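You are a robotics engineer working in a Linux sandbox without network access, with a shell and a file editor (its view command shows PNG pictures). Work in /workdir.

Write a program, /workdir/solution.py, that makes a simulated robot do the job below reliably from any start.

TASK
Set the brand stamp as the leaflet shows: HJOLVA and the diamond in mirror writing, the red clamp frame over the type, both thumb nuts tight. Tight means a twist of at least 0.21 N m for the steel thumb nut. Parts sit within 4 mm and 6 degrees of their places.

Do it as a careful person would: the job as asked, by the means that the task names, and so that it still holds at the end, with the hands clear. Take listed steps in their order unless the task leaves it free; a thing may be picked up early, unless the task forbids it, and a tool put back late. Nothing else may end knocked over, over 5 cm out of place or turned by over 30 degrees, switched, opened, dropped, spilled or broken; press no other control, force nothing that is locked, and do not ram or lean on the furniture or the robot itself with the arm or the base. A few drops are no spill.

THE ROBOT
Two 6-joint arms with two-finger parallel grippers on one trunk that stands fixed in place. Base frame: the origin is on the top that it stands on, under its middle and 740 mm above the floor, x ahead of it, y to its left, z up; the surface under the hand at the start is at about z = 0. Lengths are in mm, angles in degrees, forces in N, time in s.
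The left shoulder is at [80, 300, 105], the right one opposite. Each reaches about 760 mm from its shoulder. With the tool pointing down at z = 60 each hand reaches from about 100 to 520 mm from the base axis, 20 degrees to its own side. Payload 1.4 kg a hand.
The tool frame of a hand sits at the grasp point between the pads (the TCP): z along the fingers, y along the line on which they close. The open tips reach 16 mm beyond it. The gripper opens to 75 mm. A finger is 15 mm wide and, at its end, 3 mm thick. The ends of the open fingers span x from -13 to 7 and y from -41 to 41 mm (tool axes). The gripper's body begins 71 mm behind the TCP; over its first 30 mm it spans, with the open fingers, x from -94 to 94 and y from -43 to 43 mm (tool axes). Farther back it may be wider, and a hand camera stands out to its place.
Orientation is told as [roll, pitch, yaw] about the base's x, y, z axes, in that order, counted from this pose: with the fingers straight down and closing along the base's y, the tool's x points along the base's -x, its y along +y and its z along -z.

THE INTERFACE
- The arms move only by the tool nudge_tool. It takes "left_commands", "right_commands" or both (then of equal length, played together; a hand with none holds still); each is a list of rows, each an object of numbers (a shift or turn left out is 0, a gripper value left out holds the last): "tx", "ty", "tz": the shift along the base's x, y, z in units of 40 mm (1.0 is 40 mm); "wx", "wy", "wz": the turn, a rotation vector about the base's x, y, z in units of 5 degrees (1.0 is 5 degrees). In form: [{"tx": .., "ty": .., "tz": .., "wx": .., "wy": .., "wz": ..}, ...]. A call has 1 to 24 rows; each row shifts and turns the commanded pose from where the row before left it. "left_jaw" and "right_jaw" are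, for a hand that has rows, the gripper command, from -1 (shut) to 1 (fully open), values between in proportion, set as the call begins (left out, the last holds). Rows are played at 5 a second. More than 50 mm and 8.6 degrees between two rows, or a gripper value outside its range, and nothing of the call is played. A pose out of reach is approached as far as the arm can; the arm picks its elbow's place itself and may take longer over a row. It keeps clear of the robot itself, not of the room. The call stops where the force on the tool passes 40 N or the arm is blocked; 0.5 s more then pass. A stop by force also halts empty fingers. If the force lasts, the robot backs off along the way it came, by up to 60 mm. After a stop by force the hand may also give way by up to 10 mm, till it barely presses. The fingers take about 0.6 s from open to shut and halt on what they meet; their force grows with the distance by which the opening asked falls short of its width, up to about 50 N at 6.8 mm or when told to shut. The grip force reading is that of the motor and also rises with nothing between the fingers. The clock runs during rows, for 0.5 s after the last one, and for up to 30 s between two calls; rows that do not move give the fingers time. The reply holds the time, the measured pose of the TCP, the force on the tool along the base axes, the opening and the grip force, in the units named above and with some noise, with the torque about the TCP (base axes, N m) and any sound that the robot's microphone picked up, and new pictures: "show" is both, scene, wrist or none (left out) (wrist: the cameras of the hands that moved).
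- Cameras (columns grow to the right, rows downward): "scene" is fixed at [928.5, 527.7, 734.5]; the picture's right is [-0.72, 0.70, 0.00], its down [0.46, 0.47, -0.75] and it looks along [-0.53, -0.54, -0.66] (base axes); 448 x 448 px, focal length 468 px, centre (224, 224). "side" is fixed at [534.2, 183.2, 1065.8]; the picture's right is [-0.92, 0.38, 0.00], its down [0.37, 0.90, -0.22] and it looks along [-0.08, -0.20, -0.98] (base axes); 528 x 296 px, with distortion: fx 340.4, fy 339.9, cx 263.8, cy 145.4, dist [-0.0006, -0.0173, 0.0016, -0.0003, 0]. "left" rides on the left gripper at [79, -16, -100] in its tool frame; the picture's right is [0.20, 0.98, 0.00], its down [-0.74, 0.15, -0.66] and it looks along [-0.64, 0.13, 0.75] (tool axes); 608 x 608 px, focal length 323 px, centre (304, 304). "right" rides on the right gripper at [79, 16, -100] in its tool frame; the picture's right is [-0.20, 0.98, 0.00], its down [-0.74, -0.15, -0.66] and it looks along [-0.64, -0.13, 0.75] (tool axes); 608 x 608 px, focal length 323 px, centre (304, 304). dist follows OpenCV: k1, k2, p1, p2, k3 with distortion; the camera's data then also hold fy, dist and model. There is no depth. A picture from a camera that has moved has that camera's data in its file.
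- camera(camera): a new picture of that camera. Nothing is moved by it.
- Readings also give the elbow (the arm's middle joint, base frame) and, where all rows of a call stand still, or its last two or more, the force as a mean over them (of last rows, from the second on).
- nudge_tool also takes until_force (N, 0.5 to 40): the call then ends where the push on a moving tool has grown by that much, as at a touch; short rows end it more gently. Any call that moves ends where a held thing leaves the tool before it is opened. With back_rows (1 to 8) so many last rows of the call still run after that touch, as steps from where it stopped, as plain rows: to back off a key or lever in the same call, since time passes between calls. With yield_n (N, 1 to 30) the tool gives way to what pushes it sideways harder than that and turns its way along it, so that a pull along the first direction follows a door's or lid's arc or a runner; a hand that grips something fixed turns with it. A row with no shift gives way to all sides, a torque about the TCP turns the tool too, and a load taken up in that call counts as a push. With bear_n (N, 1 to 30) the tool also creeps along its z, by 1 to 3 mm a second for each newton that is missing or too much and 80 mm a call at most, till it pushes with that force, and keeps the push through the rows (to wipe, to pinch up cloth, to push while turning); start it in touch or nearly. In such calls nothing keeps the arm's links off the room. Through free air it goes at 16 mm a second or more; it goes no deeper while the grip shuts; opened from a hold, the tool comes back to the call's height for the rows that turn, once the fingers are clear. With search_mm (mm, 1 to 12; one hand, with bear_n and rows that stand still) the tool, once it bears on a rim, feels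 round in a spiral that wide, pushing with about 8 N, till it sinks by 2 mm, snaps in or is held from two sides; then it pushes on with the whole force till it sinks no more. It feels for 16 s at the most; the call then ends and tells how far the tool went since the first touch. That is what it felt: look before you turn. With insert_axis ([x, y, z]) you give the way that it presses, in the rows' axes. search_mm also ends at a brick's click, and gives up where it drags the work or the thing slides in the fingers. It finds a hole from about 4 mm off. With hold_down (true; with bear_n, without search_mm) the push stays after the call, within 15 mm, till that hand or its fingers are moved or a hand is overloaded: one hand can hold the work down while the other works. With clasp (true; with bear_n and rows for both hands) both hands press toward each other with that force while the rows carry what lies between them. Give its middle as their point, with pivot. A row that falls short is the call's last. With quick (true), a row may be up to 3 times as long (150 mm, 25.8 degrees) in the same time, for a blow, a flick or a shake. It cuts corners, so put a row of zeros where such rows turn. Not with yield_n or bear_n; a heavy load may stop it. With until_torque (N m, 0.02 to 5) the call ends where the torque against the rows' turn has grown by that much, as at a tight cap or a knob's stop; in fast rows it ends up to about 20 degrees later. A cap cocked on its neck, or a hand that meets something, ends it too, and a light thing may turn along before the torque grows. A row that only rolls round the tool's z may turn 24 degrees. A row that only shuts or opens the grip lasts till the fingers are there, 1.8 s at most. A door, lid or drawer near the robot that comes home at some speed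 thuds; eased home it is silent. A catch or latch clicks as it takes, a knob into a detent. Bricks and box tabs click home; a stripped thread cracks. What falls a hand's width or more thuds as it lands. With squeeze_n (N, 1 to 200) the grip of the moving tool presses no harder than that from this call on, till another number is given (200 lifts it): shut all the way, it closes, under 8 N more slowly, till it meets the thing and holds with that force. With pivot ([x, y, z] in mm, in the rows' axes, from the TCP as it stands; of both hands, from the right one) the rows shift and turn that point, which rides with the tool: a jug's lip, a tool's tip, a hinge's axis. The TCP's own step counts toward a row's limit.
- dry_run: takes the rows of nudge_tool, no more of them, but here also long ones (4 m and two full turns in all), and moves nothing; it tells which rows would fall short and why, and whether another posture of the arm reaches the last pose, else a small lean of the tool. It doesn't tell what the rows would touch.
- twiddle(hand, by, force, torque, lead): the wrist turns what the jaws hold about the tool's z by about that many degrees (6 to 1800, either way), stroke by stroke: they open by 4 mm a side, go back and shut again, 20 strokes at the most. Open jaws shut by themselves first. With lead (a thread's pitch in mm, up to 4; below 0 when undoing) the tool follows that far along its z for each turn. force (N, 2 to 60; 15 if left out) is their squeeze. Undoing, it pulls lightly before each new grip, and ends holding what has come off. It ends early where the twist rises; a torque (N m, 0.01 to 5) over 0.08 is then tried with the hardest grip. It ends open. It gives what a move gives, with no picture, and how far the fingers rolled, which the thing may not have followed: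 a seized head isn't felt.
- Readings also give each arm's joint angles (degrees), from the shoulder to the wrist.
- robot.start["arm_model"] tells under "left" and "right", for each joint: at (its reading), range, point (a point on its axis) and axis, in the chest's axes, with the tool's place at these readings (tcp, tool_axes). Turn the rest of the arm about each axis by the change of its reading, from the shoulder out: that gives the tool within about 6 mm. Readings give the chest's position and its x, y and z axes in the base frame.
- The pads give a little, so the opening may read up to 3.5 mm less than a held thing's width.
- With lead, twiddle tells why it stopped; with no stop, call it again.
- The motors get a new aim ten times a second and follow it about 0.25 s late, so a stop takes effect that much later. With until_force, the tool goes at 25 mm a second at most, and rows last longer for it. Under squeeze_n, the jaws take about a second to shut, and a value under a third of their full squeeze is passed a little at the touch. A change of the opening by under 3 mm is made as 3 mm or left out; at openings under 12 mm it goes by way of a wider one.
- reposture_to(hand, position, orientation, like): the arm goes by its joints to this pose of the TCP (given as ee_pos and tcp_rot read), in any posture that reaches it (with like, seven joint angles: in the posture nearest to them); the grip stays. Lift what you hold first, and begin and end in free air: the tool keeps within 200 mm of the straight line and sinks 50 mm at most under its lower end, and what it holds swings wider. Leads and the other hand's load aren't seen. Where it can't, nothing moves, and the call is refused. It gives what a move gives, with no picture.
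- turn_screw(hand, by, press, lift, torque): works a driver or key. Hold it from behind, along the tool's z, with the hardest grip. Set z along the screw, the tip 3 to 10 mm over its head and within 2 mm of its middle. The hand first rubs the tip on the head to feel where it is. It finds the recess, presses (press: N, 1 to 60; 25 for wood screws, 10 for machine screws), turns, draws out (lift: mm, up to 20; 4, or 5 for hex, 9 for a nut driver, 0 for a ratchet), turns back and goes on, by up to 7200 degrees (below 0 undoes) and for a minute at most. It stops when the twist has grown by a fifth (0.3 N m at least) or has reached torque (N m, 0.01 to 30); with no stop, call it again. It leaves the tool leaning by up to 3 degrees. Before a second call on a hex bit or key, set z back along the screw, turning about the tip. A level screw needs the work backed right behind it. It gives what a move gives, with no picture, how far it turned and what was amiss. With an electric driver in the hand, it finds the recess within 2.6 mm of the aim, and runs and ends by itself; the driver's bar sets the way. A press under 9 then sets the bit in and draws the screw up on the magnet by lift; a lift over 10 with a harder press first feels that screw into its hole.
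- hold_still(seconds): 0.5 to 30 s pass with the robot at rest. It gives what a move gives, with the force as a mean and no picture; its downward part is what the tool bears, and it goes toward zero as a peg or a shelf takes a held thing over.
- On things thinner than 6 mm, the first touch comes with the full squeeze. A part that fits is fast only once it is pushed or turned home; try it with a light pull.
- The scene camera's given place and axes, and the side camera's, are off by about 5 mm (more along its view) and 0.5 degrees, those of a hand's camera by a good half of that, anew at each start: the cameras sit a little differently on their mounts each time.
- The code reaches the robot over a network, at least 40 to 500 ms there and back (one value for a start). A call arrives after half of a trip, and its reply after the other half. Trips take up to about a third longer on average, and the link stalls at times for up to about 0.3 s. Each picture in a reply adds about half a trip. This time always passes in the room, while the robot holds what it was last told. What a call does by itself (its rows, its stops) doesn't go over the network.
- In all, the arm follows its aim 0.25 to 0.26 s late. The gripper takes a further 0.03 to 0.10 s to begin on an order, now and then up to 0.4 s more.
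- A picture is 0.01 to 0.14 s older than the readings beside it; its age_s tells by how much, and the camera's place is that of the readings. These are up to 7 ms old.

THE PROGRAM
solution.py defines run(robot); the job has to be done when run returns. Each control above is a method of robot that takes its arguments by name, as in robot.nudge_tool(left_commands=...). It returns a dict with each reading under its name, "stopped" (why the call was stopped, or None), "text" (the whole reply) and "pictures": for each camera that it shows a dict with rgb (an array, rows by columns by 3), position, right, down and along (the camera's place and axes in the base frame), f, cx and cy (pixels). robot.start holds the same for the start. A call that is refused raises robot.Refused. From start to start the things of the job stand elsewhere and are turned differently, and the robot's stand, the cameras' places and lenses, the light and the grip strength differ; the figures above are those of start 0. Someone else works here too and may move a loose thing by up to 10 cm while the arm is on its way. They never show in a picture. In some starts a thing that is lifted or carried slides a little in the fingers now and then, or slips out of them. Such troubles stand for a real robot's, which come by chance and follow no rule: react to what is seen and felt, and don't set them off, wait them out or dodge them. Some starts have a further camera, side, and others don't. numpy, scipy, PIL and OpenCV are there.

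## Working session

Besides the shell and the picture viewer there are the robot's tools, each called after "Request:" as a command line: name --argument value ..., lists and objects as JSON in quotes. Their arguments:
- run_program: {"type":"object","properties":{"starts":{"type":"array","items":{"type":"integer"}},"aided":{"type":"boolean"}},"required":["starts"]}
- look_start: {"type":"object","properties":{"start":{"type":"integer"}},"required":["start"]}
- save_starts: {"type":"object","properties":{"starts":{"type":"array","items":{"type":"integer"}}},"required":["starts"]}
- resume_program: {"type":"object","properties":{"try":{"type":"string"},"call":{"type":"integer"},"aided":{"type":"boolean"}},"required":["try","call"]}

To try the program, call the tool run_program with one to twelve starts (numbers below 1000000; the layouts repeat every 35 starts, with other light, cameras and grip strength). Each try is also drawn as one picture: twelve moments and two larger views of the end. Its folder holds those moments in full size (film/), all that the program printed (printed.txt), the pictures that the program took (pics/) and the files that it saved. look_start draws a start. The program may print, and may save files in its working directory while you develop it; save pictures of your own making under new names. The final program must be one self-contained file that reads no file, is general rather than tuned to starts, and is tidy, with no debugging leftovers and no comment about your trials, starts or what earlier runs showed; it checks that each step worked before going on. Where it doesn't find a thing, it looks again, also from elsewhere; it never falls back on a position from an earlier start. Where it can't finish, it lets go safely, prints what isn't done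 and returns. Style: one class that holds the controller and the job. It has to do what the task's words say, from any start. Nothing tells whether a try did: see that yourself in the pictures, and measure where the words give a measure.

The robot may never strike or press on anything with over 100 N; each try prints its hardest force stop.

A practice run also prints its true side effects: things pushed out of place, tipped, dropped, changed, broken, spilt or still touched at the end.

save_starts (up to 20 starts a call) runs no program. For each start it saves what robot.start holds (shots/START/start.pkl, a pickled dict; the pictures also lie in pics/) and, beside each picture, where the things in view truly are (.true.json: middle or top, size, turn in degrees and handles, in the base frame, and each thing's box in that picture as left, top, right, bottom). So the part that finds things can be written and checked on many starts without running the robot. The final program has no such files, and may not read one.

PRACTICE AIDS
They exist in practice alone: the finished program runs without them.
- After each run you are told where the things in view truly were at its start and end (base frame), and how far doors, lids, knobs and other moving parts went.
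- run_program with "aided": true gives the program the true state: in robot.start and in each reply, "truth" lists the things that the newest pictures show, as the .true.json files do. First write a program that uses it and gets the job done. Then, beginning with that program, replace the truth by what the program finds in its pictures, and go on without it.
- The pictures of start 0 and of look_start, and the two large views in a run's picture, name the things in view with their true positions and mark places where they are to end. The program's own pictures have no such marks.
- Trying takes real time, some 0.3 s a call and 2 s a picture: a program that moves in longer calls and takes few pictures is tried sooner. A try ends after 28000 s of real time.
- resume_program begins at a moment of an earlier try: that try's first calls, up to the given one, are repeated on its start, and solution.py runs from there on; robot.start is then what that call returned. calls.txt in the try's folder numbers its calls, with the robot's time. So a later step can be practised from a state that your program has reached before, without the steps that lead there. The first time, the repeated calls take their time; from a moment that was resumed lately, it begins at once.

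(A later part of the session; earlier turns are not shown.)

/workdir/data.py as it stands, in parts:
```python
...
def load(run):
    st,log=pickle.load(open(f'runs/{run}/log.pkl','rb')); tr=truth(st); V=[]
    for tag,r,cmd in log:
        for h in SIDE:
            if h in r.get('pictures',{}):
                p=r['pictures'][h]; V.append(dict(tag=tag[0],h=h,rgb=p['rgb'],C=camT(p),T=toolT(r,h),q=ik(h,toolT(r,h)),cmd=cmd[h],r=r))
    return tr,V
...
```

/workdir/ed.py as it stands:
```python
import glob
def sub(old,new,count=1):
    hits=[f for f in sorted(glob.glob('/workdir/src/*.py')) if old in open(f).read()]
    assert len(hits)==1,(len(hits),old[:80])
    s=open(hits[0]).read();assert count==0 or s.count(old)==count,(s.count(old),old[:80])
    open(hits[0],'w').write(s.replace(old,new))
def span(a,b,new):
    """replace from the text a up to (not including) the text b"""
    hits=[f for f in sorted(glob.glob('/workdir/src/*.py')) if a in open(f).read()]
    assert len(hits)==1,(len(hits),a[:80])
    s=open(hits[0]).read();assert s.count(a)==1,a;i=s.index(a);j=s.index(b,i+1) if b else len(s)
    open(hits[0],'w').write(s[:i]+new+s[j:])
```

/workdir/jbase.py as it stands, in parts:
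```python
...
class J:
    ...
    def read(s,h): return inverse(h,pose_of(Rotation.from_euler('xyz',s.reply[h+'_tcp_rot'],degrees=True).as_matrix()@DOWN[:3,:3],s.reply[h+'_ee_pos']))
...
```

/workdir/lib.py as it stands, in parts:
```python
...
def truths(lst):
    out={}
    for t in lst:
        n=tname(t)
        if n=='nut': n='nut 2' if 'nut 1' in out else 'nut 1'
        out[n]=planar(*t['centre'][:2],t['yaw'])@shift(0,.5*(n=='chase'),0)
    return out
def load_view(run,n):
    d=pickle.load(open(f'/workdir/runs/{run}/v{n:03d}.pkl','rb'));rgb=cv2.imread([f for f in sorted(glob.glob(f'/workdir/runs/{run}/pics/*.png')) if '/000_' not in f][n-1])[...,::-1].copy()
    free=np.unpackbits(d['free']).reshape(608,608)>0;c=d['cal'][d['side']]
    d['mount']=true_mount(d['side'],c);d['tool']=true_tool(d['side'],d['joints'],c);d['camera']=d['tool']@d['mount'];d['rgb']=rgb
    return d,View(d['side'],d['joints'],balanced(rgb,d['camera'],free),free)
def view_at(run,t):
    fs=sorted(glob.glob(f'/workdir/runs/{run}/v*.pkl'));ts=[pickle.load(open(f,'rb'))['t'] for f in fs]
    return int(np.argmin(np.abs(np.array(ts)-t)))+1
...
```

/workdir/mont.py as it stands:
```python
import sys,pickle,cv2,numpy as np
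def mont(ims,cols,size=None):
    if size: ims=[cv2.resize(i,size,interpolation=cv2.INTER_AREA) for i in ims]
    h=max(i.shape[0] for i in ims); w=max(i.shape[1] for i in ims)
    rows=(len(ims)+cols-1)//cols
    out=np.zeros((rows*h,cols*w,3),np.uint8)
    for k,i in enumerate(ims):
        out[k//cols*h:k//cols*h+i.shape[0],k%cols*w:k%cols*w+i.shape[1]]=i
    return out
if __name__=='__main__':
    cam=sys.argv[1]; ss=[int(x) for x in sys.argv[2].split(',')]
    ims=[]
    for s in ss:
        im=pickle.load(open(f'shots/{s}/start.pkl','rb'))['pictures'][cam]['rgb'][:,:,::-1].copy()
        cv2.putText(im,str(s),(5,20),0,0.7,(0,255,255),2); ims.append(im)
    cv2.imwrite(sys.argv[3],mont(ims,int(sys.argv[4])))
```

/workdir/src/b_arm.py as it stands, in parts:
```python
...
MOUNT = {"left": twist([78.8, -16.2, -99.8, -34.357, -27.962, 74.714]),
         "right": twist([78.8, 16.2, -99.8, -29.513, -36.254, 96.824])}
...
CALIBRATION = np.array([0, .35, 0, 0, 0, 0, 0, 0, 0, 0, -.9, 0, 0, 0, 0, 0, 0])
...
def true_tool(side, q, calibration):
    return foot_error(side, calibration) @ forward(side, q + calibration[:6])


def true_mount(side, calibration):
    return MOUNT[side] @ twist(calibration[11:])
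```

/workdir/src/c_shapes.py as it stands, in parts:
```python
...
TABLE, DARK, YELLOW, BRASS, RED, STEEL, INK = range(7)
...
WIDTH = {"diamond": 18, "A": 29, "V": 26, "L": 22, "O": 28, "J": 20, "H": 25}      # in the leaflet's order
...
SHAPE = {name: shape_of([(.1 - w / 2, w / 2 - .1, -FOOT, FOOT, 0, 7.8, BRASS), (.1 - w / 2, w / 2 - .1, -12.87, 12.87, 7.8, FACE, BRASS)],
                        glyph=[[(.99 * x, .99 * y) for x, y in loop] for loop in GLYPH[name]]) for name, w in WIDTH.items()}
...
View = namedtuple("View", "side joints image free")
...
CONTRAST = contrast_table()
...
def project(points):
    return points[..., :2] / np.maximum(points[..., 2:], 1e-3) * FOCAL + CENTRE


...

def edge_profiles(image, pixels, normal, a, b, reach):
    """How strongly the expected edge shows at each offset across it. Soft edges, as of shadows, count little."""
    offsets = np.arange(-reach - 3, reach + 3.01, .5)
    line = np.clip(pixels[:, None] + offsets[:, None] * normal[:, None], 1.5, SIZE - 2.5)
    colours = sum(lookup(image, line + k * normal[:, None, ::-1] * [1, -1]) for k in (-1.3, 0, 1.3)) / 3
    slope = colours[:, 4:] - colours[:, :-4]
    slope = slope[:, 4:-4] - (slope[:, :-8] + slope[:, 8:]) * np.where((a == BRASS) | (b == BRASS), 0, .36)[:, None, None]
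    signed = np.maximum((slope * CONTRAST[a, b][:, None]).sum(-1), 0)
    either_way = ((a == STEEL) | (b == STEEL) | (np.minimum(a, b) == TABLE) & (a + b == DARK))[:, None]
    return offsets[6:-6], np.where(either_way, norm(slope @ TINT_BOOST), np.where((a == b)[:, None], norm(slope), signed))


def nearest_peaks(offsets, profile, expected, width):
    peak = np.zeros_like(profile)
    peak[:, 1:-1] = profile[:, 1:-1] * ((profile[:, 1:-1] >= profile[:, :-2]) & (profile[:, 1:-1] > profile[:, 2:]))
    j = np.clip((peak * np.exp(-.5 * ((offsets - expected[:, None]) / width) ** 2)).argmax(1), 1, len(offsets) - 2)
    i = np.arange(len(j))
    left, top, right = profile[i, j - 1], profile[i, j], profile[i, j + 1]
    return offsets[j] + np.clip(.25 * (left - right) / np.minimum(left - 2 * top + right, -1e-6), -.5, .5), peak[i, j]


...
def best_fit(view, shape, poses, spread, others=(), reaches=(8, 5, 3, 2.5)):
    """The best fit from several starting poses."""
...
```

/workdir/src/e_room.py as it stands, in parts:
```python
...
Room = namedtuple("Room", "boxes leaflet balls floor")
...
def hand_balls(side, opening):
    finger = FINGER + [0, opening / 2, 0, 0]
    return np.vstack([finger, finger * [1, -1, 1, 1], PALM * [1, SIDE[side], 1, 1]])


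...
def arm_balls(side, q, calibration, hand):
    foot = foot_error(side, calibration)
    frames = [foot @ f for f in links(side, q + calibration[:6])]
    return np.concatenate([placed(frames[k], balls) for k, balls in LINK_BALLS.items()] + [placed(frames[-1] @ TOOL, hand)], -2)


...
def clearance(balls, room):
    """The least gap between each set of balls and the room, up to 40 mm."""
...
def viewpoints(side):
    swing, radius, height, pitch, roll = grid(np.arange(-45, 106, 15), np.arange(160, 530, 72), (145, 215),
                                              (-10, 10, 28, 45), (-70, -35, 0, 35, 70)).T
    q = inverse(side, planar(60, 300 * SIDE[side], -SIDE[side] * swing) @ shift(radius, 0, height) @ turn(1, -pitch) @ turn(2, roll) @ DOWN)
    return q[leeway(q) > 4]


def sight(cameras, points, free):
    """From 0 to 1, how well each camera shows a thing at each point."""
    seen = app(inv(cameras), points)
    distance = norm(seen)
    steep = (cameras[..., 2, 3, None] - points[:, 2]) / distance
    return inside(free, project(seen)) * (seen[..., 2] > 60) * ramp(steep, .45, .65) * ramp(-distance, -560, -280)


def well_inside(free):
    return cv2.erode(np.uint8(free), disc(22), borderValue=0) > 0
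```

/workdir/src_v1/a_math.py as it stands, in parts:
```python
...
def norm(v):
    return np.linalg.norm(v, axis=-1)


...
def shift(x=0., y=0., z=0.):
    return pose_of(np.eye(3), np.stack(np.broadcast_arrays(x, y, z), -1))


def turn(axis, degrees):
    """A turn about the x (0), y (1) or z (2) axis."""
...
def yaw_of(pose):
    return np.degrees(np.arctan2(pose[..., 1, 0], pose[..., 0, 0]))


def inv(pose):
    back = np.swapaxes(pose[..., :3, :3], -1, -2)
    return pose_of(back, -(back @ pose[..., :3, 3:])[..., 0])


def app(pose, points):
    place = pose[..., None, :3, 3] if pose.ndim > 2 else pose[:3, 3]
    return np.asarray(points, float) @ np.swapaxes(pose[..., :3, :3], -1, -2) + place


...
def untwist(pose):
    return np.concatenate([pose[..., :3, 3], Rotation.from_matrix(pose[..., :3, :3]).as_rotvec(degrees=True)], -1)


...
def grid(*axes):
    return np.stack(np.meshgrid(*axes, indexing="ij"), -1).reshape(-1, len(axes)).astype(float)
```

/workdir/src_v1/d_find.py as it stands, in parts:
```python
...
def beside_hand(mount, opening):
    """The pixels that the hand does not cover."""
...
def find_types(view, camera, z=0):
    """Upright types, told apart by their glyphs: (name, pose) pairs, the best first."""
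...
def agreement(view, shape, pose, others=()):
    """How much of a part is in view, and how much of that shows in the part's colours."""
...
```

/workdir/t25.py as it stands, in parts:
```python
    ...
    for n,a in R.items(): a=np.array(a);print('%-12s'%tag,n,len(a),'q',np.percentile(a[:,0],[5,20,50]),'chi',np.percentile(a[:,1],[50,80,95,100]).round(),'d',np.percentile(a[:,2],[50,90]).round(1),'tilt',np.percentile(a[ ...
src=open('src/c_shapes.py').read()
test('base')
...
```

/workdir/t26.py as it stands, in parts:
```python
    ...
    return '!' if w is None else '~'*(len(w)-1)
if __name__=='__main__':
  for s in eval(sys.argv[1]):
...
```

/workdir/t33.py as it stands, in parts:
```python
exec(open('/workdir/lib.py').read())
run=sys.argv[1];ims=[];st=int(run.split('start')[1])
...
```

View /workdir/v/a.png

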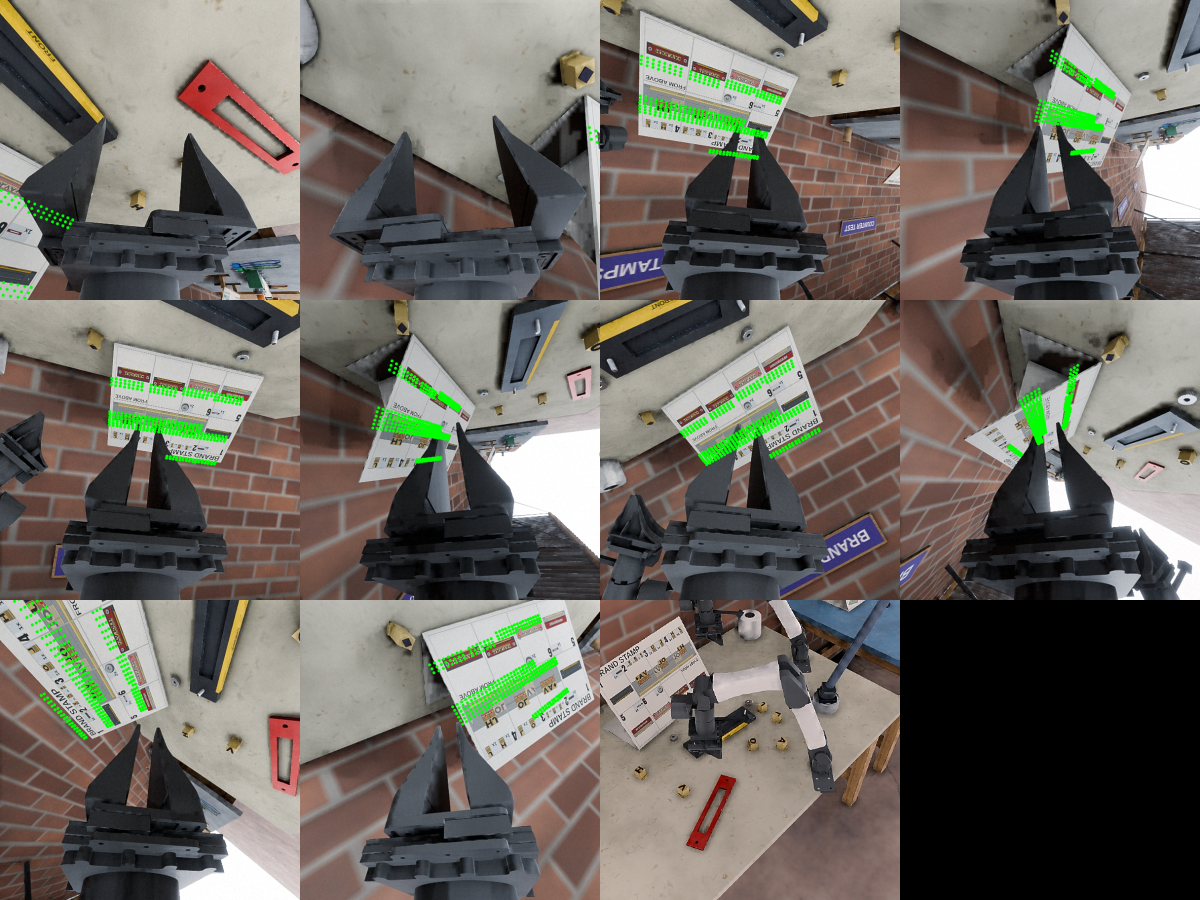

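```bash
cd /workdir && cat > t34.py <<'E'
exec(open('/workdir/lib.py').read())
import os
if not os.path.exists('/tmp/set.pkl'):
    S=[];rng=np.random.default_rng(0)
    for run in sorted(os.listdir('runs')):
        if run[:3] not in('015','017'): continue
        k=0
        for n in range(12,len(glob.glob(f'runs/{run}/v*.pkl'))+1):
            d=pickle.load(open(f'runs/{run}/v{n:03d}.pkl','rb'))
            if d['held'] or not d['truth']: continue
            c=d['cal'][d['side']];cam=true_tool(d['side'],d['joints'],c)@true_mount(d['side'],c);T=truths(d['truth'])
            for name,P in d['poses'].items():
                if name in WIDTH and name in T and norm((T[name]-P)[:2,3])<4:
                    s=app(inv(cam),app(P,[0,0,18]));u=project(s)
                    if 60<s[2]<230 and abs(u[0]-304)<150 and 60<u[1]<330 and (run[4:] in('start34','start10') and k<22 or k<7): S.append((run,n,name,P));k+=1
    pickle.dump(S,open('/tmp/set.pkl','wb'))
S=pickle.load(open('/tmp/set.pkl','rb'));V=[load_view(r,n) for r,n,_,_ in S]
V=[(d['camera'],View(v.side,v.joints,v.image.astype(np.float16),v.free)) for d,v in V]
def test(label):
    out=[]
    for (run,n,name,P),(cam,v) in zip(S,V):
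        v=v._replace(image=v.image.astype(np.float32));row=[]
        for Q in (P,P@shift(14,5),P@turn(2,35)):
            f=best_fit(v,SHAPE[name],[inv(cam)@Q],[6,6,6,3,3,4]);row+=[f.quality if f else 0]
            if Q is P: e=untwist(inv(P)@cam@f.pose);ag=agreement(v,SHAPE[name],f.pose)[1]
            elif f and norm((cam@f.pose-P)[:3,3])<5 and abs(yaw_of(inv(P)@cam@f.pose))<6: row[-1]=0
        out.append(row+[norm(e[:3]),norm(e[3:]),ag])
    o=np.array(out);print(label,len(o),'true q',np.percentile(o[:,0],[0,5,15,50]),'false',np.percentile(o[:,1:3],[50,90,100]),'err',np.percentile(o[:,3],[50,90,100]),np.percentile(o[:,4],[50,90,100]),'ag',np.percentile(o[:,5],[0,10]))
    return o
if __name__=='__main__':
  test('base')
  src=open('src/c_shapes.py').read();fn=src[src.index('def edge_profiles'):src.index('def nearest_peaks')]
  for label,new in [('max .4 norm',"signed = np.maximum(signed, .4*norm(slope)*((a==BRASS)|(b==BRASS))[:,None])\n    either_way ="),
                  ('max .25 norm',"signed = np.maximum(signed, .25*norm(slope)*((a==BRASS)|(b==BRASS))[:,None])\n    either_way ="),
                  ('gain',"signed = signed*np.where(((a==BRASS)|(b==BRASS))[:,None],np.clip(130/((colours[:,:-12]+colours[:,12:]).mean(-1)/2+1),1,3),1)\n    either_way ="),
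                  ('gain+max',"signed = np.maximum(signed, .3*norm(slope)*((a==BRASS)|(b==BRASS))[:,None])*np.where(((a==BRASS)|(b==BRASS))[:,None],np.clip(130/((colours[:,:-12]+colours[:,12:]).mean(-1)/2+1),1,3),1)\n    either_way =")]:
    exec(fn.replace('either_way =',new));o=test(label)
E
timeout 570 python3 t34.py
```

```text
Traceback (most recent call last):
  File "/workdir/t34.py", line 31, in <module>
    test('base')
    ~~~~^^^^^^^^
  File "/workdir/t34.py", line 25, in test
    if Q is P: e=untwist(inv(P)@cam@f.pose);ag=agreement(v,SHAPE[name],f.pose)[1]
                                    ^^^^^^
AttributeError: 'NoneType' object has no attribute 'pose'
```

```bash
cd /workdir && sed -i 's/            if Q is P: e=/            if Q is P and not f: row=None;break\n            if Q is P: e=/; s/        out.append(row+/        if row: out.append(row+/' t34.py && timeout 570 python3 t34.py
```

```text
base 105 true q [0.59 0.68 0.82 0.95] false [0.27 0.45 0.91] err [1.89 4.31 5.56] [0.56 1.01 3.19] ag [0.39 0.67]
max .4 norm 106 true q [0.82 0.87 0.91 0.98] false [0.34 0.52 0.95] err [1.82 3.87 5.81] [0.56 1.2  6.18] ag [0.39 0.66]
max .25 norm 106 true q [0.78 0.84 0.89 0.97] false [0.3  0.47 0.92] err [1.88 3.95 5.61] [0.58 0.96 6.11] ag [0.39 0.66]
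gain 106 true q [0.78 0.83 0.94 0.98] false [0.29 0.51 1.  ] err [2.19 4.74 5.99] [0.61 1.05 3.38] ag [0.39 0.67]
gain+max 106 true q [0.84 0.95 0.97 0.99] false [0.39 0.57 0.98] err [2.07 4.25 5.76] [0.62 1.07 6.06] ag [0.39 0.66]
```

```bash
cd /workdir && grep -B12 -A12 "TROUBLE the H" runs/017_start34/log.txt | grep -v "saw\|look" | cut -c1-100; for s in 6 12 4 10 27 26 34; do echo "== $s"; awk '/FIT nut/{f=1} f' runs/017_start$s/log.txt | grep "hover\|touch\|wiggled\|twist\|STOP\|seat\|STROKE\|stroke 1[0-9]" | sed 's/hover \[\([^ ]*\) */h[\1 /; s/np.int64//g; s/  */ /g' | awk '{ $1=""; if ($2=="h[" || $2 ~ /^h\[/ || $2=="touch" || $2=="wiggled") {gsub(/\[ /,"["); split($0,a," "); printf "%s %s %s %s|",a[1],a[2],a[3],(a[1]~/^h/?"":a[4])} else if ($2=="twist") printf "%s:%s%s ",$3,$4,($3=="9.9"?$5:""); else if ($2=="stroke") printf "s%s %s ",$3,$6; else if ($2=="STOP") printf "STOP(%s) ", substr($0,40,45); else printf "\n%s\n",$0}'; done
```

```text
 821   shut 25.5
 824 FIT H
 829   in hand [-15.7  -1.    1.4  -1.2   2.7   1.2] q 0.78 n 51
 829   chase [-1.7 -0.2  1.5] -0.14 183
 837   hover [76.7  3.5 25.4  6.  -0.3  0.1] x 75.7
 843   wall [64.3  2.1 19.   7.2  1.   0.3]
 847   down [63.7 -4.  16.4 -0.3  1.5  0.5]
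 852   down [64.2 -3.6 16.1 -0.4  1.3  0.5]
 857   down [64.1 -3.1 16.2 -0.3  1.4  0.4]
 862   down [61.7  2.8 16.9  0.9  1.8  0.6]
 862 TROUBLE the H does not go down
 865 FIT H
 868   in hand [14.7  0.3 -0.6  1.4 -0.6 -1.7] q 0.77 n 44
 868   chase [-0.8  0.1  1.1] 0.01 190
 881   hover [77.2  2.  26.   5.8 -0.3 -0. ] x 75.7
 887   wall [67.7 -1.3 10.6  6.1  0.2  0.3]
 891   down [68.6 -1.3  7.9 -0.4  0.   0.1]
 891   packed [68.6 -1.3  7.9 -0.4  0.   0.1] x 70.7
 897   chase [-1.1 -0.   1.2] -0.09 277
== 6
h[-127.5 3.5 43. |touch [-127. 2. 37.3|h[-118.8 -2.3 41.5 |touch [-119.1 -1.2 37.5|wiggled [-119.4 -0.5 34.5|
 seat nut 1 [ 0.7 1.9 -2. 0.3 -0.5 -0. ] q 0.96 n 71 ray 2.9

 STROKE nut 1 16.4 ['left', 10, (512), (336)]
s10 0.06] s11 0.09] s12 0.21] 9.9:0.25(0.05) 10.5:0.24 11.1:0.26 11.7:0.28 12.3:0.30 12.9:0.29 13.5:0.29 14.1:0.27 14.7:0.31 15.3:0.31 15.9:0.39 
 seat nut 1 [-0.5 -2. 2.4 -0.5 -0.2 0.1] q 1.00 n 37 ray -3.1
h[127.1 4.7 44. |touch [128. 3.5 36.1|h[119.5 0.1 43.2 |touch [119.8 -0.8 34.|
 seat nut 2 [-1.1 3.1 -3.5 0.6 0.6 -0. ] q 0.99 n 69 ray 4.8

 STROKE nut 2 18.1 ['right', 10, (576), (400)]
s10 0.05] s11 0.07] s12 0.2] STOP(d in row 3 (right hand): the torque grew by t) s13 0.02] 9.9:0.23(0.02) 10.6:0.30 11.2:0.32 11.8:0.33 12.4:0.28 13.0:0.34 
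 seat nut 2 [-1. -0.7 -2.7 -0. -0.1 0.1] q 0.97 n 38 ray 2.8
== 12
h[-127.3 -5.1 42. |touch [-125.6 -8.4 38.|h[-119.8 0.5 44.2 |touch [-117.4 -3.9 38.8|wiggled [-118.8 -4.2 38.7|wiggled [-118.7 -2.7 38.8|h[-116. -5.4 38.5 |touch [-116. -5.2 38.6|wiggled [-116.1 -4.5 38.4|wiggled [-115.8 -3.3 38.4|h[-121.1 1.8 43.8 |touch [-119.1 -2.2 38.4|wiggled [-120.9 -0.3 34.2|
 seat nut 1 [-1.1 5.4 -5.3 1.1 0.5 0.1] q 1.00 n 63 ray 7.7

 STROKE nut 1 26.2 ['left', 30, (184), (64)]
s10 0.12] s11 0.12] s12 0.09] s13 0.09] s14 0.11] s15 0.1] s16 0.09] s17 0.09] s18 0.21] 9.9:0.00(0.12) 
 STROKE nut 1 28.7 ['left', 30, (184), (64)]
STOP( in row 3 (left hand): the torque grew by the) 9.9:0.20(0.08) 10.7:0.24 11.3:0.27 11.9:0.26 12.5:0.32 13.1:0.26 13.7:0.28 14.3:0.36 h[112.2 0.4 41.5 |touch [112.8 -1.4 39.6|h[120.7 0.3 43.9 |touch [120.9 -3.4 38.8|wiggled [121.2 -3.1 38.9|wiggled [121.4 -2.6 38.9|h[119.7 -2.7 42.3 |touch [119. -5.3 39.1|wiggled [119.5 -5. 39.|wiggled [117.5 -4.6 38.7|h[120.4 1.7 44.3 |touch [119.9 -0.8 34.4|
 seat nut 2 [ 0.3 3.5 -3.1 0.8 -0.2 0.2] q 0.99 n 70 ray 4.6

 STROKE nut 2 18.9 ['right', 10, (632), (464)]
s10 0.04] s11 0.07] STOP(d in row 23 (right hand): the torque grew by ) s12 0.07] 9.9:0.27(0.01) 10.5:0.26 11.1:0.32 11.7:0.35 
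 seat nut 2 [-1. -0.7 -1.9 -0.4 0.8 -0. ] q 0.97 n 36 ray 2.2
== 4
h[-128.5 1.2 45.1 |touch [-128.2 -0.1 39.1|h[-119.5 -0.7 42.9 |touch [-119.4 -1.8 39.|wiggled [-119. -1.8 38.9|wiggled [-118.6 -1.7 38.8|h[-120. -1.9 43.4 |touch [-121.3 -3.7 38.8|wiggled [-120.5 -3.8 38.6|wiggled [-120.3 -3.5 38.6|h[-119.7 1.6 44.6 |touch [-120.9 0.8 34.4|
 seat nut 1 [-0.2 3.2 -2.7 -0.6 2.4 -0.1] q 0.95 n 66 ray 4.2

 STROKE nut 1 16.6 ['left', 10, (520), (344)]
s10 0.08] s11 0.09] STOP( in row 13 (left hand): the torque grew by th) s12 0.15] 9.9:0.18(0.02) 10.8:0.15 11.9:0.22 12.6:0.23 13.2:0.25 13.8:0.27 14.4:0.25 15.0:0.31 15.6:0.28 16.2:0.32 16.8:0.35 
 seat nut 1 [-1.3 -0.9 0.3 -0.3 -0.1 -0. ] q 1.00 n 36 ray -1.2
h[125.8 6.4 42. |touch [127.6 4.5 35.|h[120.1 0.3 43.7 |touch [120.4 0.1 34.3|
 seat nut 2 [-1.6 1.6 -2.3 0.6 1. 0. ] q 0.95 n 66 ray 3.2

 STROKE nut 2 16.5 ['right', 10, (592), (416)]
s10 0.06] s11 0.04] STOP(d in row 14 (right hand): the torque grew by ) s12 0.14] 9.9:0.29(0.01) 10.5:0.26 11.1:0.33 11.7:0.32 12.3:0.30 12.9:0.33 13.5:0.34 14.1:0.28 14.7:0.34 
 seat nut 2 [ 1.2 -1.3 1.9 0.1 0.2 -0.1] q 1.00 n 38 ray -2.6
== 10
h[127.8 -4. 44.4 |touch [124.6 -6.8 37.4|h[118.6 -0.6 40.6 |touch [118.3 -1.2 34.8|
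 seat nut 1 [ 2.2 3.4 -2.6 1.2 -0.2 0.1] q 1.00 n 70 ray 4.8

 STROKE nut 1 19.7 ['left', 20, (416), (256)]
STOP( in row 13 (left hand): the torque grew by th) 9.9:-0.00(0.08) 11.9:0.05 13.6:0.01 15.4:0.00 17.4:0.00 19.3:-0.00 21.3:-0.02 23.4:0.03 25.1:0.02 s10 0.07] s11 0.11] s12 0.07] s13 0.08] STOP( in row 11 (left hand): the torque grew by th) s14 0.04] 9.9:0.03(0.07) 11.7:0.02 13.6:0.01 15.5:0.04 17.2:0.03 19.0:0.01 20.8:-0.01 22.8:0.01 24.7:0.01 26.6:0.01 STOP( in row 11 (left hand): the torque grew by th) s16 0.01] 9.9:0.20(0.04) 10.8:0.25 11.4:0.29 12.0:0.27 12.6:0.29 13.2:0.27 13.8:0.36 
 seat nut 1 [ 1.8 0.2 -3.9 -0.4 0. 0.2] q 1.00 n 33 ray 4.2
h[-114.4 6.4 42.3 |touch [-115.6 7.7 34.3|h[-119.4 0.3 43.1 |touch [-120.8 1. 34.6|
 seat nut 2 [ 2.1 -1.7 -4.3 0.6 -1.7 0.1] q 0.94 n 69 ray 5.1

 STROKE nut 2 16.3 ['left', 0, (400), (224)]
s10 0.07] s11 0.07] STOP( in row 11 (left hand): the torque grew by th) s12 0.05] 9.9:0.27(0.03) 10.5:0.27 11.1:0.33 11.7:0.32 12.3:0.27 12.9:0.30 13.5:0.33 14.1:0.38 
 seat nut 2 [ 0.4 0.6 -2.5 -0.6 0.2 0.1] q 1.00 n 40 ray 2.5
== 27
h[-129.1 2.5 43.7 |touch [-130.8 -0.5 35.4|h[-119.9 -0.7 43.3 |touch [-120.3 -4. 38.8|wiggled [-120.3 -4.1 38.8|wiggled [-120.8 -3.7 38.7|h[-120.1 -1.9 43. |touch [-121.2 -5. 38.3|wiggled [-120.6 -5.5 38.5|wiggled [-120.3 -5.5 38.5|h[-120.6 1.8 44.5 |touch [-120.3 0.3 34.2|
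 seat nut 1 [-0.2 2.4 -3.2 1.3 -0. 0.1] q 1.00 n 64 ray 3.9

 STROKE nut 1 16.2 ['left', 10, (512), (336)]
s10 0.05] s11 0.08] STOP( in row 13 (left hand): the torque grew by th) s12 0.03] 9.9:0.19(0.07) 10.8:0.20 11.6:0.26 12.2:0.27 12.8:0.25 13.4:0.31 14.0:0.27 14.6:0.30 15.2:0.28 15.8:0.30 16.4:0.30 17.0:0.34 17.6:0.32 18.2:0.40 h[128.5 3. 43.6 |touch [128.8 6.7 35.6|h[122. -0.8 40.7 |touch [120.7 -0.4 34.7|
 seat nut 2 [-0.8 3.1 -4. 0.5 0.4 0.1] q 0.94 n 70 ray 5.1

 STROKE nut 2 17.3 ['right', 10, (576), (400)]
s10 0.07] s11 0.04] STOP(d in row 13 (right hand): the torque grew by ) s12 -0.02] 9.9:0.19(0.07) 10.8:0.17 11.8:0.25 12.4:0.24 13.0:0.23 13.6:0.25 14.2:0.28 14.8:0.24 15.4:0.26 16.0:0.26 16.6:0.26 17.2:0.27 17.8:0.28 18.4:0.33 19.0:0.31 19.6:0.30 20.2:0.31 20.8:0.31 21.4:0.32 22.0:0.35 
 seat nut 2 [-3.1 -0.3 -6. -0. 0.6 0.1] q 1.00 n 39 ray 6.7
== 26
h[-128.7 1.6 42.2 |touch [-128.6 2.1 37.5|h[-120.2 0.1 43.4 |touch [-119.4 1.9 34.4|
 seat nut 1 [-2.7 -4.1 -3.4 -1.5 0.1 -0. ] q 0.87 n 68 ray 5.8

 STROKE nut 1 26.6 ['right', 30, (680), (560)]
s10 0.08] s11 0.1] s12 0.09] s13 0.05] s14 0.08] s15 0.07] s16 0.04] STOP(d in row 18 (right hand): the torque grew by ) s17 0.05] 9.9:0.24(0.04) 10.5:0.22 11.3:0.24 11.9:0.24 12.5:0.25 13.1:0.28 13.7:0.31 14.3:0.29 14.9:0.29 15.5:0.29 16.1:0.32 16.7:0.34 17.3:0.35 
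 seat nut 1 [-0.2 0.8 0.1 0.4 0.8 -0.1] q 1.00 n 38 ray -0.5
h[122.5 -8.1 43.5 |touch [122.5 -8.6 37.4|h[121.1 -1. 40.2 |touch [119.7 0.9 34.4|
 seat nut 2 [-2. -1.5 -3.5 -1.1 1. 0.1] q 0.99 n 70 ray 4.3

 STROKE nut 2 16.3 ['left', 10, (640), (464)]
s10 0.03] s11 0.05] STOP( in row 10 (left hand): the torque grew by th) s12 0.02] 9.9:0.16(0.05) 11.0:0.28 11.6:0.31 12.2:0.27 12.8:0.30 13.4:0.35 
 seat nut 2 [-0.6 -0.3 -2.3 0. -0.1 0.1] q 1.00 n 39 ray 2.2
== 34
h[-122.6 8. 42.4 |touch [-123.5 7.5 37.4|h[-118.2 0.4 38.1 |touch [-119.2 -0. 34.7|
```

```bash
cd /workdir && cat > p2.py <<'E'
from ed import *
span('''    slope = slope[:, 4:-4] -''','''    either_way = ''','''    brass = ((a == BRASS) | (b == BRASS))[:, None]
    slope = slope[:, 4:-4] - (slope[:, :-8] + slope[:, 8:]) * np.where(brass, 0, .36)[..., None]
    shade = np.where(brass, np.clip(260 / (colours[:, :-12] + colours[:, 12:] + 1).mean(-1), 1, 3), 1)
    signed = np.maximum((slope * CONTRAST[a, b][:, None]).sum(-1), .3 * norm(slope) * brass) * shade
''')
sub("(-10, 10, 28, 45), (-70, -35, 0, 35, 70)).T","(-25, -10, 10, 28, 45), np.arange(-105, 106, 35)).T")
E
python3 p2.py; cat > t35.py <<'E'
exec(open('/workdir/lib.py').read())
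for run,p in (('017_start8',(498,-282,20)),('017_start17',(144,-244,20))):
  o=[]
  for n in range(1,len(glob.glob(f'runs/{run}/v*.pkl'))+1):
    d,v=load_view(run,n);P=np.array([p],float);a=sight(d['camera'],P,well_inside(v.free))[0];b=sight(d['camera'],P,np.ones((608,608),bool))[0]
    if b>0: o.append('%d%s %.1f/%.1f %s'%(n,d['side'][0],a,b,[k for k,_ in find_types(v,d['camera'])]))
  print(run,o)
pts=grid(np.arange(20,860,56),np.arange(-520,100,56),[20])
for side in ['right']:
    q=viewpoints(side);gap=clearance(arm_balls(side,q,CALIBRATION,hand_balls(side,14)),Room([],None,None,45));q=q[gap>22]
    s=sight(true_tool(side,q,CALIBRATION)@MOUNT[side],pts,well_inside(beside_hand(MOUNT[side],14)));print(len(q));print((s>.8).sum(0).reshape(15,-1))
E
python3 t35.py
```

```text
017_start8 ["2r 1.0/1.0 ['J', 'A', 'L']", "4r 0.4/0.4 ['A', 'L']", "14l 0.1/0.1 ['L', 'diamond', 'L']", "16r 0.0/0.3 ['diamond', 'J', 'L']", "23r 0.0/1.0 ['J']"]
017_start17 ["10l 0.0/1.0 ['A']", "21r 1.0/1.0 ['H', 'A', 'diamond', 'L']"]
1224
[[  1   4   4   2   0   4  10  18  20  19  23  18]
 [ 10  14  14   9   8  16  25  38  40  45  46  36]
 [ 24  30  33  28  30  40  55  77  75  77  73  62]
 [ 48  60  65  63  62  73  87  96 114 118 109  87]
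 [ 87  97  95 100 102 106 120 140 151 154 134 109]
 [131 138 134 130 130 139 150 163 163 165 158 121]
 [159 164 171 165 154 163 166 159 174 151 119 109]
 [140 166 157 169 161 166 161 163 134 126 103  76]
 [118 134 135 161 147 163 135 133 124  92  73  50]
 [ 81 102 108 113 115 118 113  96  85  71  42  26]
 [ 59  69  73  80  77  85  72  63  51  34  25   7]
 [ 26  30  40  39  41  40  37  32  21  15   5   2]
 [  7  11  16  21  20  16  14   9   5   3   2   0]
 [  1   3   2   3   4   2   3   2   0   0   0   0]
 [  0   0   0   0   0   0   0   0   0   0   0   0]]
```

```bash
cd /workdir && ls && wc -l src/* && cat src/a_math.py src/b_arm.py
```

```text
all.pkl
base.py
build.py
cams.pkl
chasefits.pkl
crop.py
data.py
e1.py
e2.py
e3.py
e4.py
e5.py
e6.py
e7.py
e8.py
ed.py
fit.py
hand.pkl
jbase.py
kin.py
lib.py
m.py
mont.py
p1.py
p2.py
pics
prep.py
prep2.py
runs
s.py
shots
solution.py
src
src_v1
start0
t1.py
t10.py
t11.py
t12.py
t13.py
t14.py
t15.py
t16.py
t16b.py
t2.py
t20.py
t21.py
t22.py
t23.py
t24.py
t25.py
t26.py
t3.py
t30.py
t31.py
t32.py
t33.py
t34.py
t35.py
t4.py
t5.py
t6.py
t7.py
t8.py
t9.py
tab.py
v
vis.py
x1.py
x2.py
   74 src/a_math.py
   93 src/b_arm.py
  241 src/c_shapes.py
  254 src/d_find.py
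  181 src/e_room.py
  946 src/f_job.py
   15 src/g_dbg.py
 1804 total
from collections import namedtuple

import cv2
import numpy as np
from scipy.spatial.transform import Rotation


# ---------------------------------------------------------------- poses (4 x 4, mm and degrees)
def norm(v):
    return np.linalg.norm(v, axis=-1)


def unit(v):
    return v / np.maximum(norm(v), 1e-9)[..., None]


def pose_of(rotation, position):
    rotation, position = np.asarray(rotation, float), np.asarray(position, float)
    pose = np.zeros(np.broadcast_shapes(rotation.shape[:-2], position.shape[:-1]) + (4, 4))
    pose[..., :3, :3], pose[..., :3, 3], pose[..., 3, 3] = rotation, position, 1
    return pose


def shift(x=0., y=0., z=0.):
    return pose_of(np.eye(3), np.stack(np.broadcast_arrays(x, y, z), -1))


def turn(axis, degrees):
    """A turn about the x (0), y (1) or z (2) axis."""
    angle = np.radians(np.asarray(degrees, float))
    pose, j, k = np.zeros(angle.shape + (4, 4)), (axis + 1) % 3, (axis + 2) % 3
    pose[..., axis, axis] = pose[..., 3, 3] = 1
    pose[..., j, j] = pose[..., k, k] = np.cos(angle)
    pose[..., k, j], pose[..., j, k] = np.sin(angle), -np.sin(angle)
    return pose


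def planar(x, y, yaw):
    return shift(x, y) @ turn(2, yaw)


def yaw_of(pose):
    return np.degrees(np.arctan2(pose[..., 1, 0], pose[..., 0, 0]))


def inv(pose):
    back = np.swapaxes(pose[..., :3, :3], -1, -2)
    return pose_of(back, -(back @ pose[..., :3, 3:])[..., 0])


def app(pose, points):
    place = pose[..., None, :3, 3] if pose.ndim > 2 else pose[:3, 3]
    return np.asarray(points, float) @ np.swapaxes(pose[..., :3, :3], -1, -2) + place


def twist(step):
    """The pose of a shift and a rotation vector."""
    step = np.asarray(step, float)
    return pose_of(Rotation.from_rotvec(step[..., 3:], degrees=True).as_matrix(), step[..., :3])


def untwist(pose):
    return np.concatenate([pose[..., :3, 3], Rotation.from_matrix(pose[..., :3, :3]).as_rotvec(degrees=True)], -1)


def between(a, b, count):
    """Evenly spaced poses on the straight way from a to b, without a."""
    return a @ twist(np.linspace(0, 1, count + 1)[1:, None] * untwist(inv(a) @ b))


def grid(*axes):
    return np.stack(np.meshgrid(*axes, indexing="ij"), -1).reshape(-1, len(axes)).astype(float)


# ---------------------------------------------------------------- the arms
SIDE = {"left": 1, "right": -1}
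DOWN = turn(1, 180)
TOOL = shift(166.4, 0, -44) @ turn(1, 90)
MOUNT = {"left": twist([78.8, -16.2, -99.8, -34.357, -27.962, 74.714]),
         "right": twist([78.8, 16.2, -99.8, -29.513, -36.254, 96.824])}
LOW, HIGH = np.array([-115., -35, 4, -88, -88, -118]), np.array([115., 112, 160, 88, 88, 118])
AXES = 2, 1, 1, 1, 2, 0
LINK_MASS = 1.24, .85, .46, .35, .6
LINK_CENTRE = (0, 0, 132), (120, 0, 50), (55, 0, 25), (0, 0, 0), (70, 0, -10)
STIFFNESS = np.radians([80, 80, 80, 10, 10, 10])          # N m a degree
FRICTION = np.array([.36, .3, 1.1, .82, .87, .73])        # degrees by which a joint trails its aim
FRICTION_BY_LOAD = np.array([0, .12, 0, 0, 0, 0])
DROOP = np.array([0, .025, .03, .2, 1, 0])                # degrees a N m that the readings show
BEND = np.array([0, .04, .04, .42, 1.22, .19])            # degrees a N m that they do not show
PLAY = np.array([.18, .06, .02, .04, .06, .08])

# An arm's calibration: joint zeros (6), shift (3) and tilt (2) of its foot, shift (3) and turn (3) of its camera.
CALIBRATION = np.array([0, .35, 0, 0, 0, 0, 0, 0, 0, 0, -.9, 0, 0, 0, 0, 0, 0])
CALIBRATION_SD = np.array([.5, .5, .4, 2, 1.5, 3.5, 12, 12, 6, .35, .4, 2.2, 2.2, 3.5, .2, .2, .2])


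def links(side, q):
    q = np.asarray(q, float)
    frames = [shift(60, 300 * SIDE[side], 105) @ turn(2, q[..., 0])]
    for j, offset in enumerate([(20, 0, 0), (0, 0, 264), (245, 0, 60), (74, 0, 0), (0, 0, 0)], 1):
        frames.append(frames[-1] @ shift(*offset) @ turn(AXES[j], q[..., j] - 90 * (j == 2)))
    return frames


def forward(side, q):
    return links(side, q)[-1] @ TOOL


def inverse(side, pose):
    """Joint angles for a tool pose as the motors read it; NaN out of reach."""
    wrist = pose @ inv(TOOL)
    x, y, z = np.moveaxis(wrist[..., :3, 3] - [60, 300 * SIDE[side], 105], -1, 0)
    q0 = np.degrees(np.arctan2(y, x))
    m = turn(2, -q0) @ wrist
    pitch = np.arctan2(-m[..., 2, 0], m[..., 0, 0])
    out, up = np.hypot(x, y) - 20 - 74 * np.cos(pitch), z + 74 * np.sin(pitch)
    d, upper, fore = np.hypot(out, up), 264, np.hypot(245, 60)
    with np.errstate(invalid="ignore"):
        q1 = np.degrees(np.arctan2(out, up) - np.arccos((d * d + upper ** 2 - fore ** 2) / (2 * d * upper)))
        q2 = np.degrees(np.arccos((d * d - upper ** 2 - fore ** 2) / (2 * upper * fore)) + np.arctan2(60, 245))
    return np.stack([q0, q1, q2, np.degrees(pitch) - q1 - q2 + 90, np.degrees(np.arcsin(np.clip(m[..., 1, 0], -1, 1))),
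                     np.degrees(np.arctan2(-m[..., 1, 2], m[..., 1, 1]))], -1)


def leeway(q):
    """Degrees left to the nearest joint limit or to the stretched elbow."""
    room = np.minimum(np.minimum(q - LOW, HIGH - q).min(-1), (q[..., 2] - 22) / 2)
    return np.nan_to_num(room, nan=-99)


def torques(frames, point, force, joints=6):
    """What a force at a point does to the first joints, in N m."""
    return np.stack([(np.cross(point - f[..., :3, 3], force) * f[..., :3, AXES[j]]).sum(-1) / 1000 * (j < joints)
                     for j, f in enumerate(frames)], -1)


def own_weight(side, q):
    frames = links(side, q)
    return sum(torques(frames, (frames[k] @ shift(*centre))[..., :3, 3], [0, 0, -9.81 * mass], k + 1)
               for k, (mass, centre) in enumerate(zip(LINK_MASS, LINK_CENTRE), 1))


def aim_for_force(side, q, force):
    """How far the aim has to lie beyond the joints for the tool to push with this force."""
    frames = links(side, q)
    return torques(frames, (frames[-1] @ TOOL)[..., :3, 3], force) / STIFFNESS


def rows_through(tools):
    """The robot's command rows that lead from the first pose through the others."""
    steps = np.c_[np.diff(tools[:, :3, 3], axis=0) / 40, untwist(tools[1:] @ inv(tools[:-1]))[:, 3:] / 5]
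    return [dict(zip(("tx", "ty", "tz", "wx", "wy", "wz"), step)) for step in steps.tolist()]


def foot_error(side, calibration):
    foot = shift(60, 300 * SIDE[side])
    return foot @ twist(np.r_[calibration[6:11], 0]) @ inv(foot)


def true_tool(side, q, calibration):
    return foot_error(side, calibration) @ forward(side, q + calibration[:6])


def true_mount(side, calibration):
    return MOUNT[side] @ twist(calibration[11:])
```

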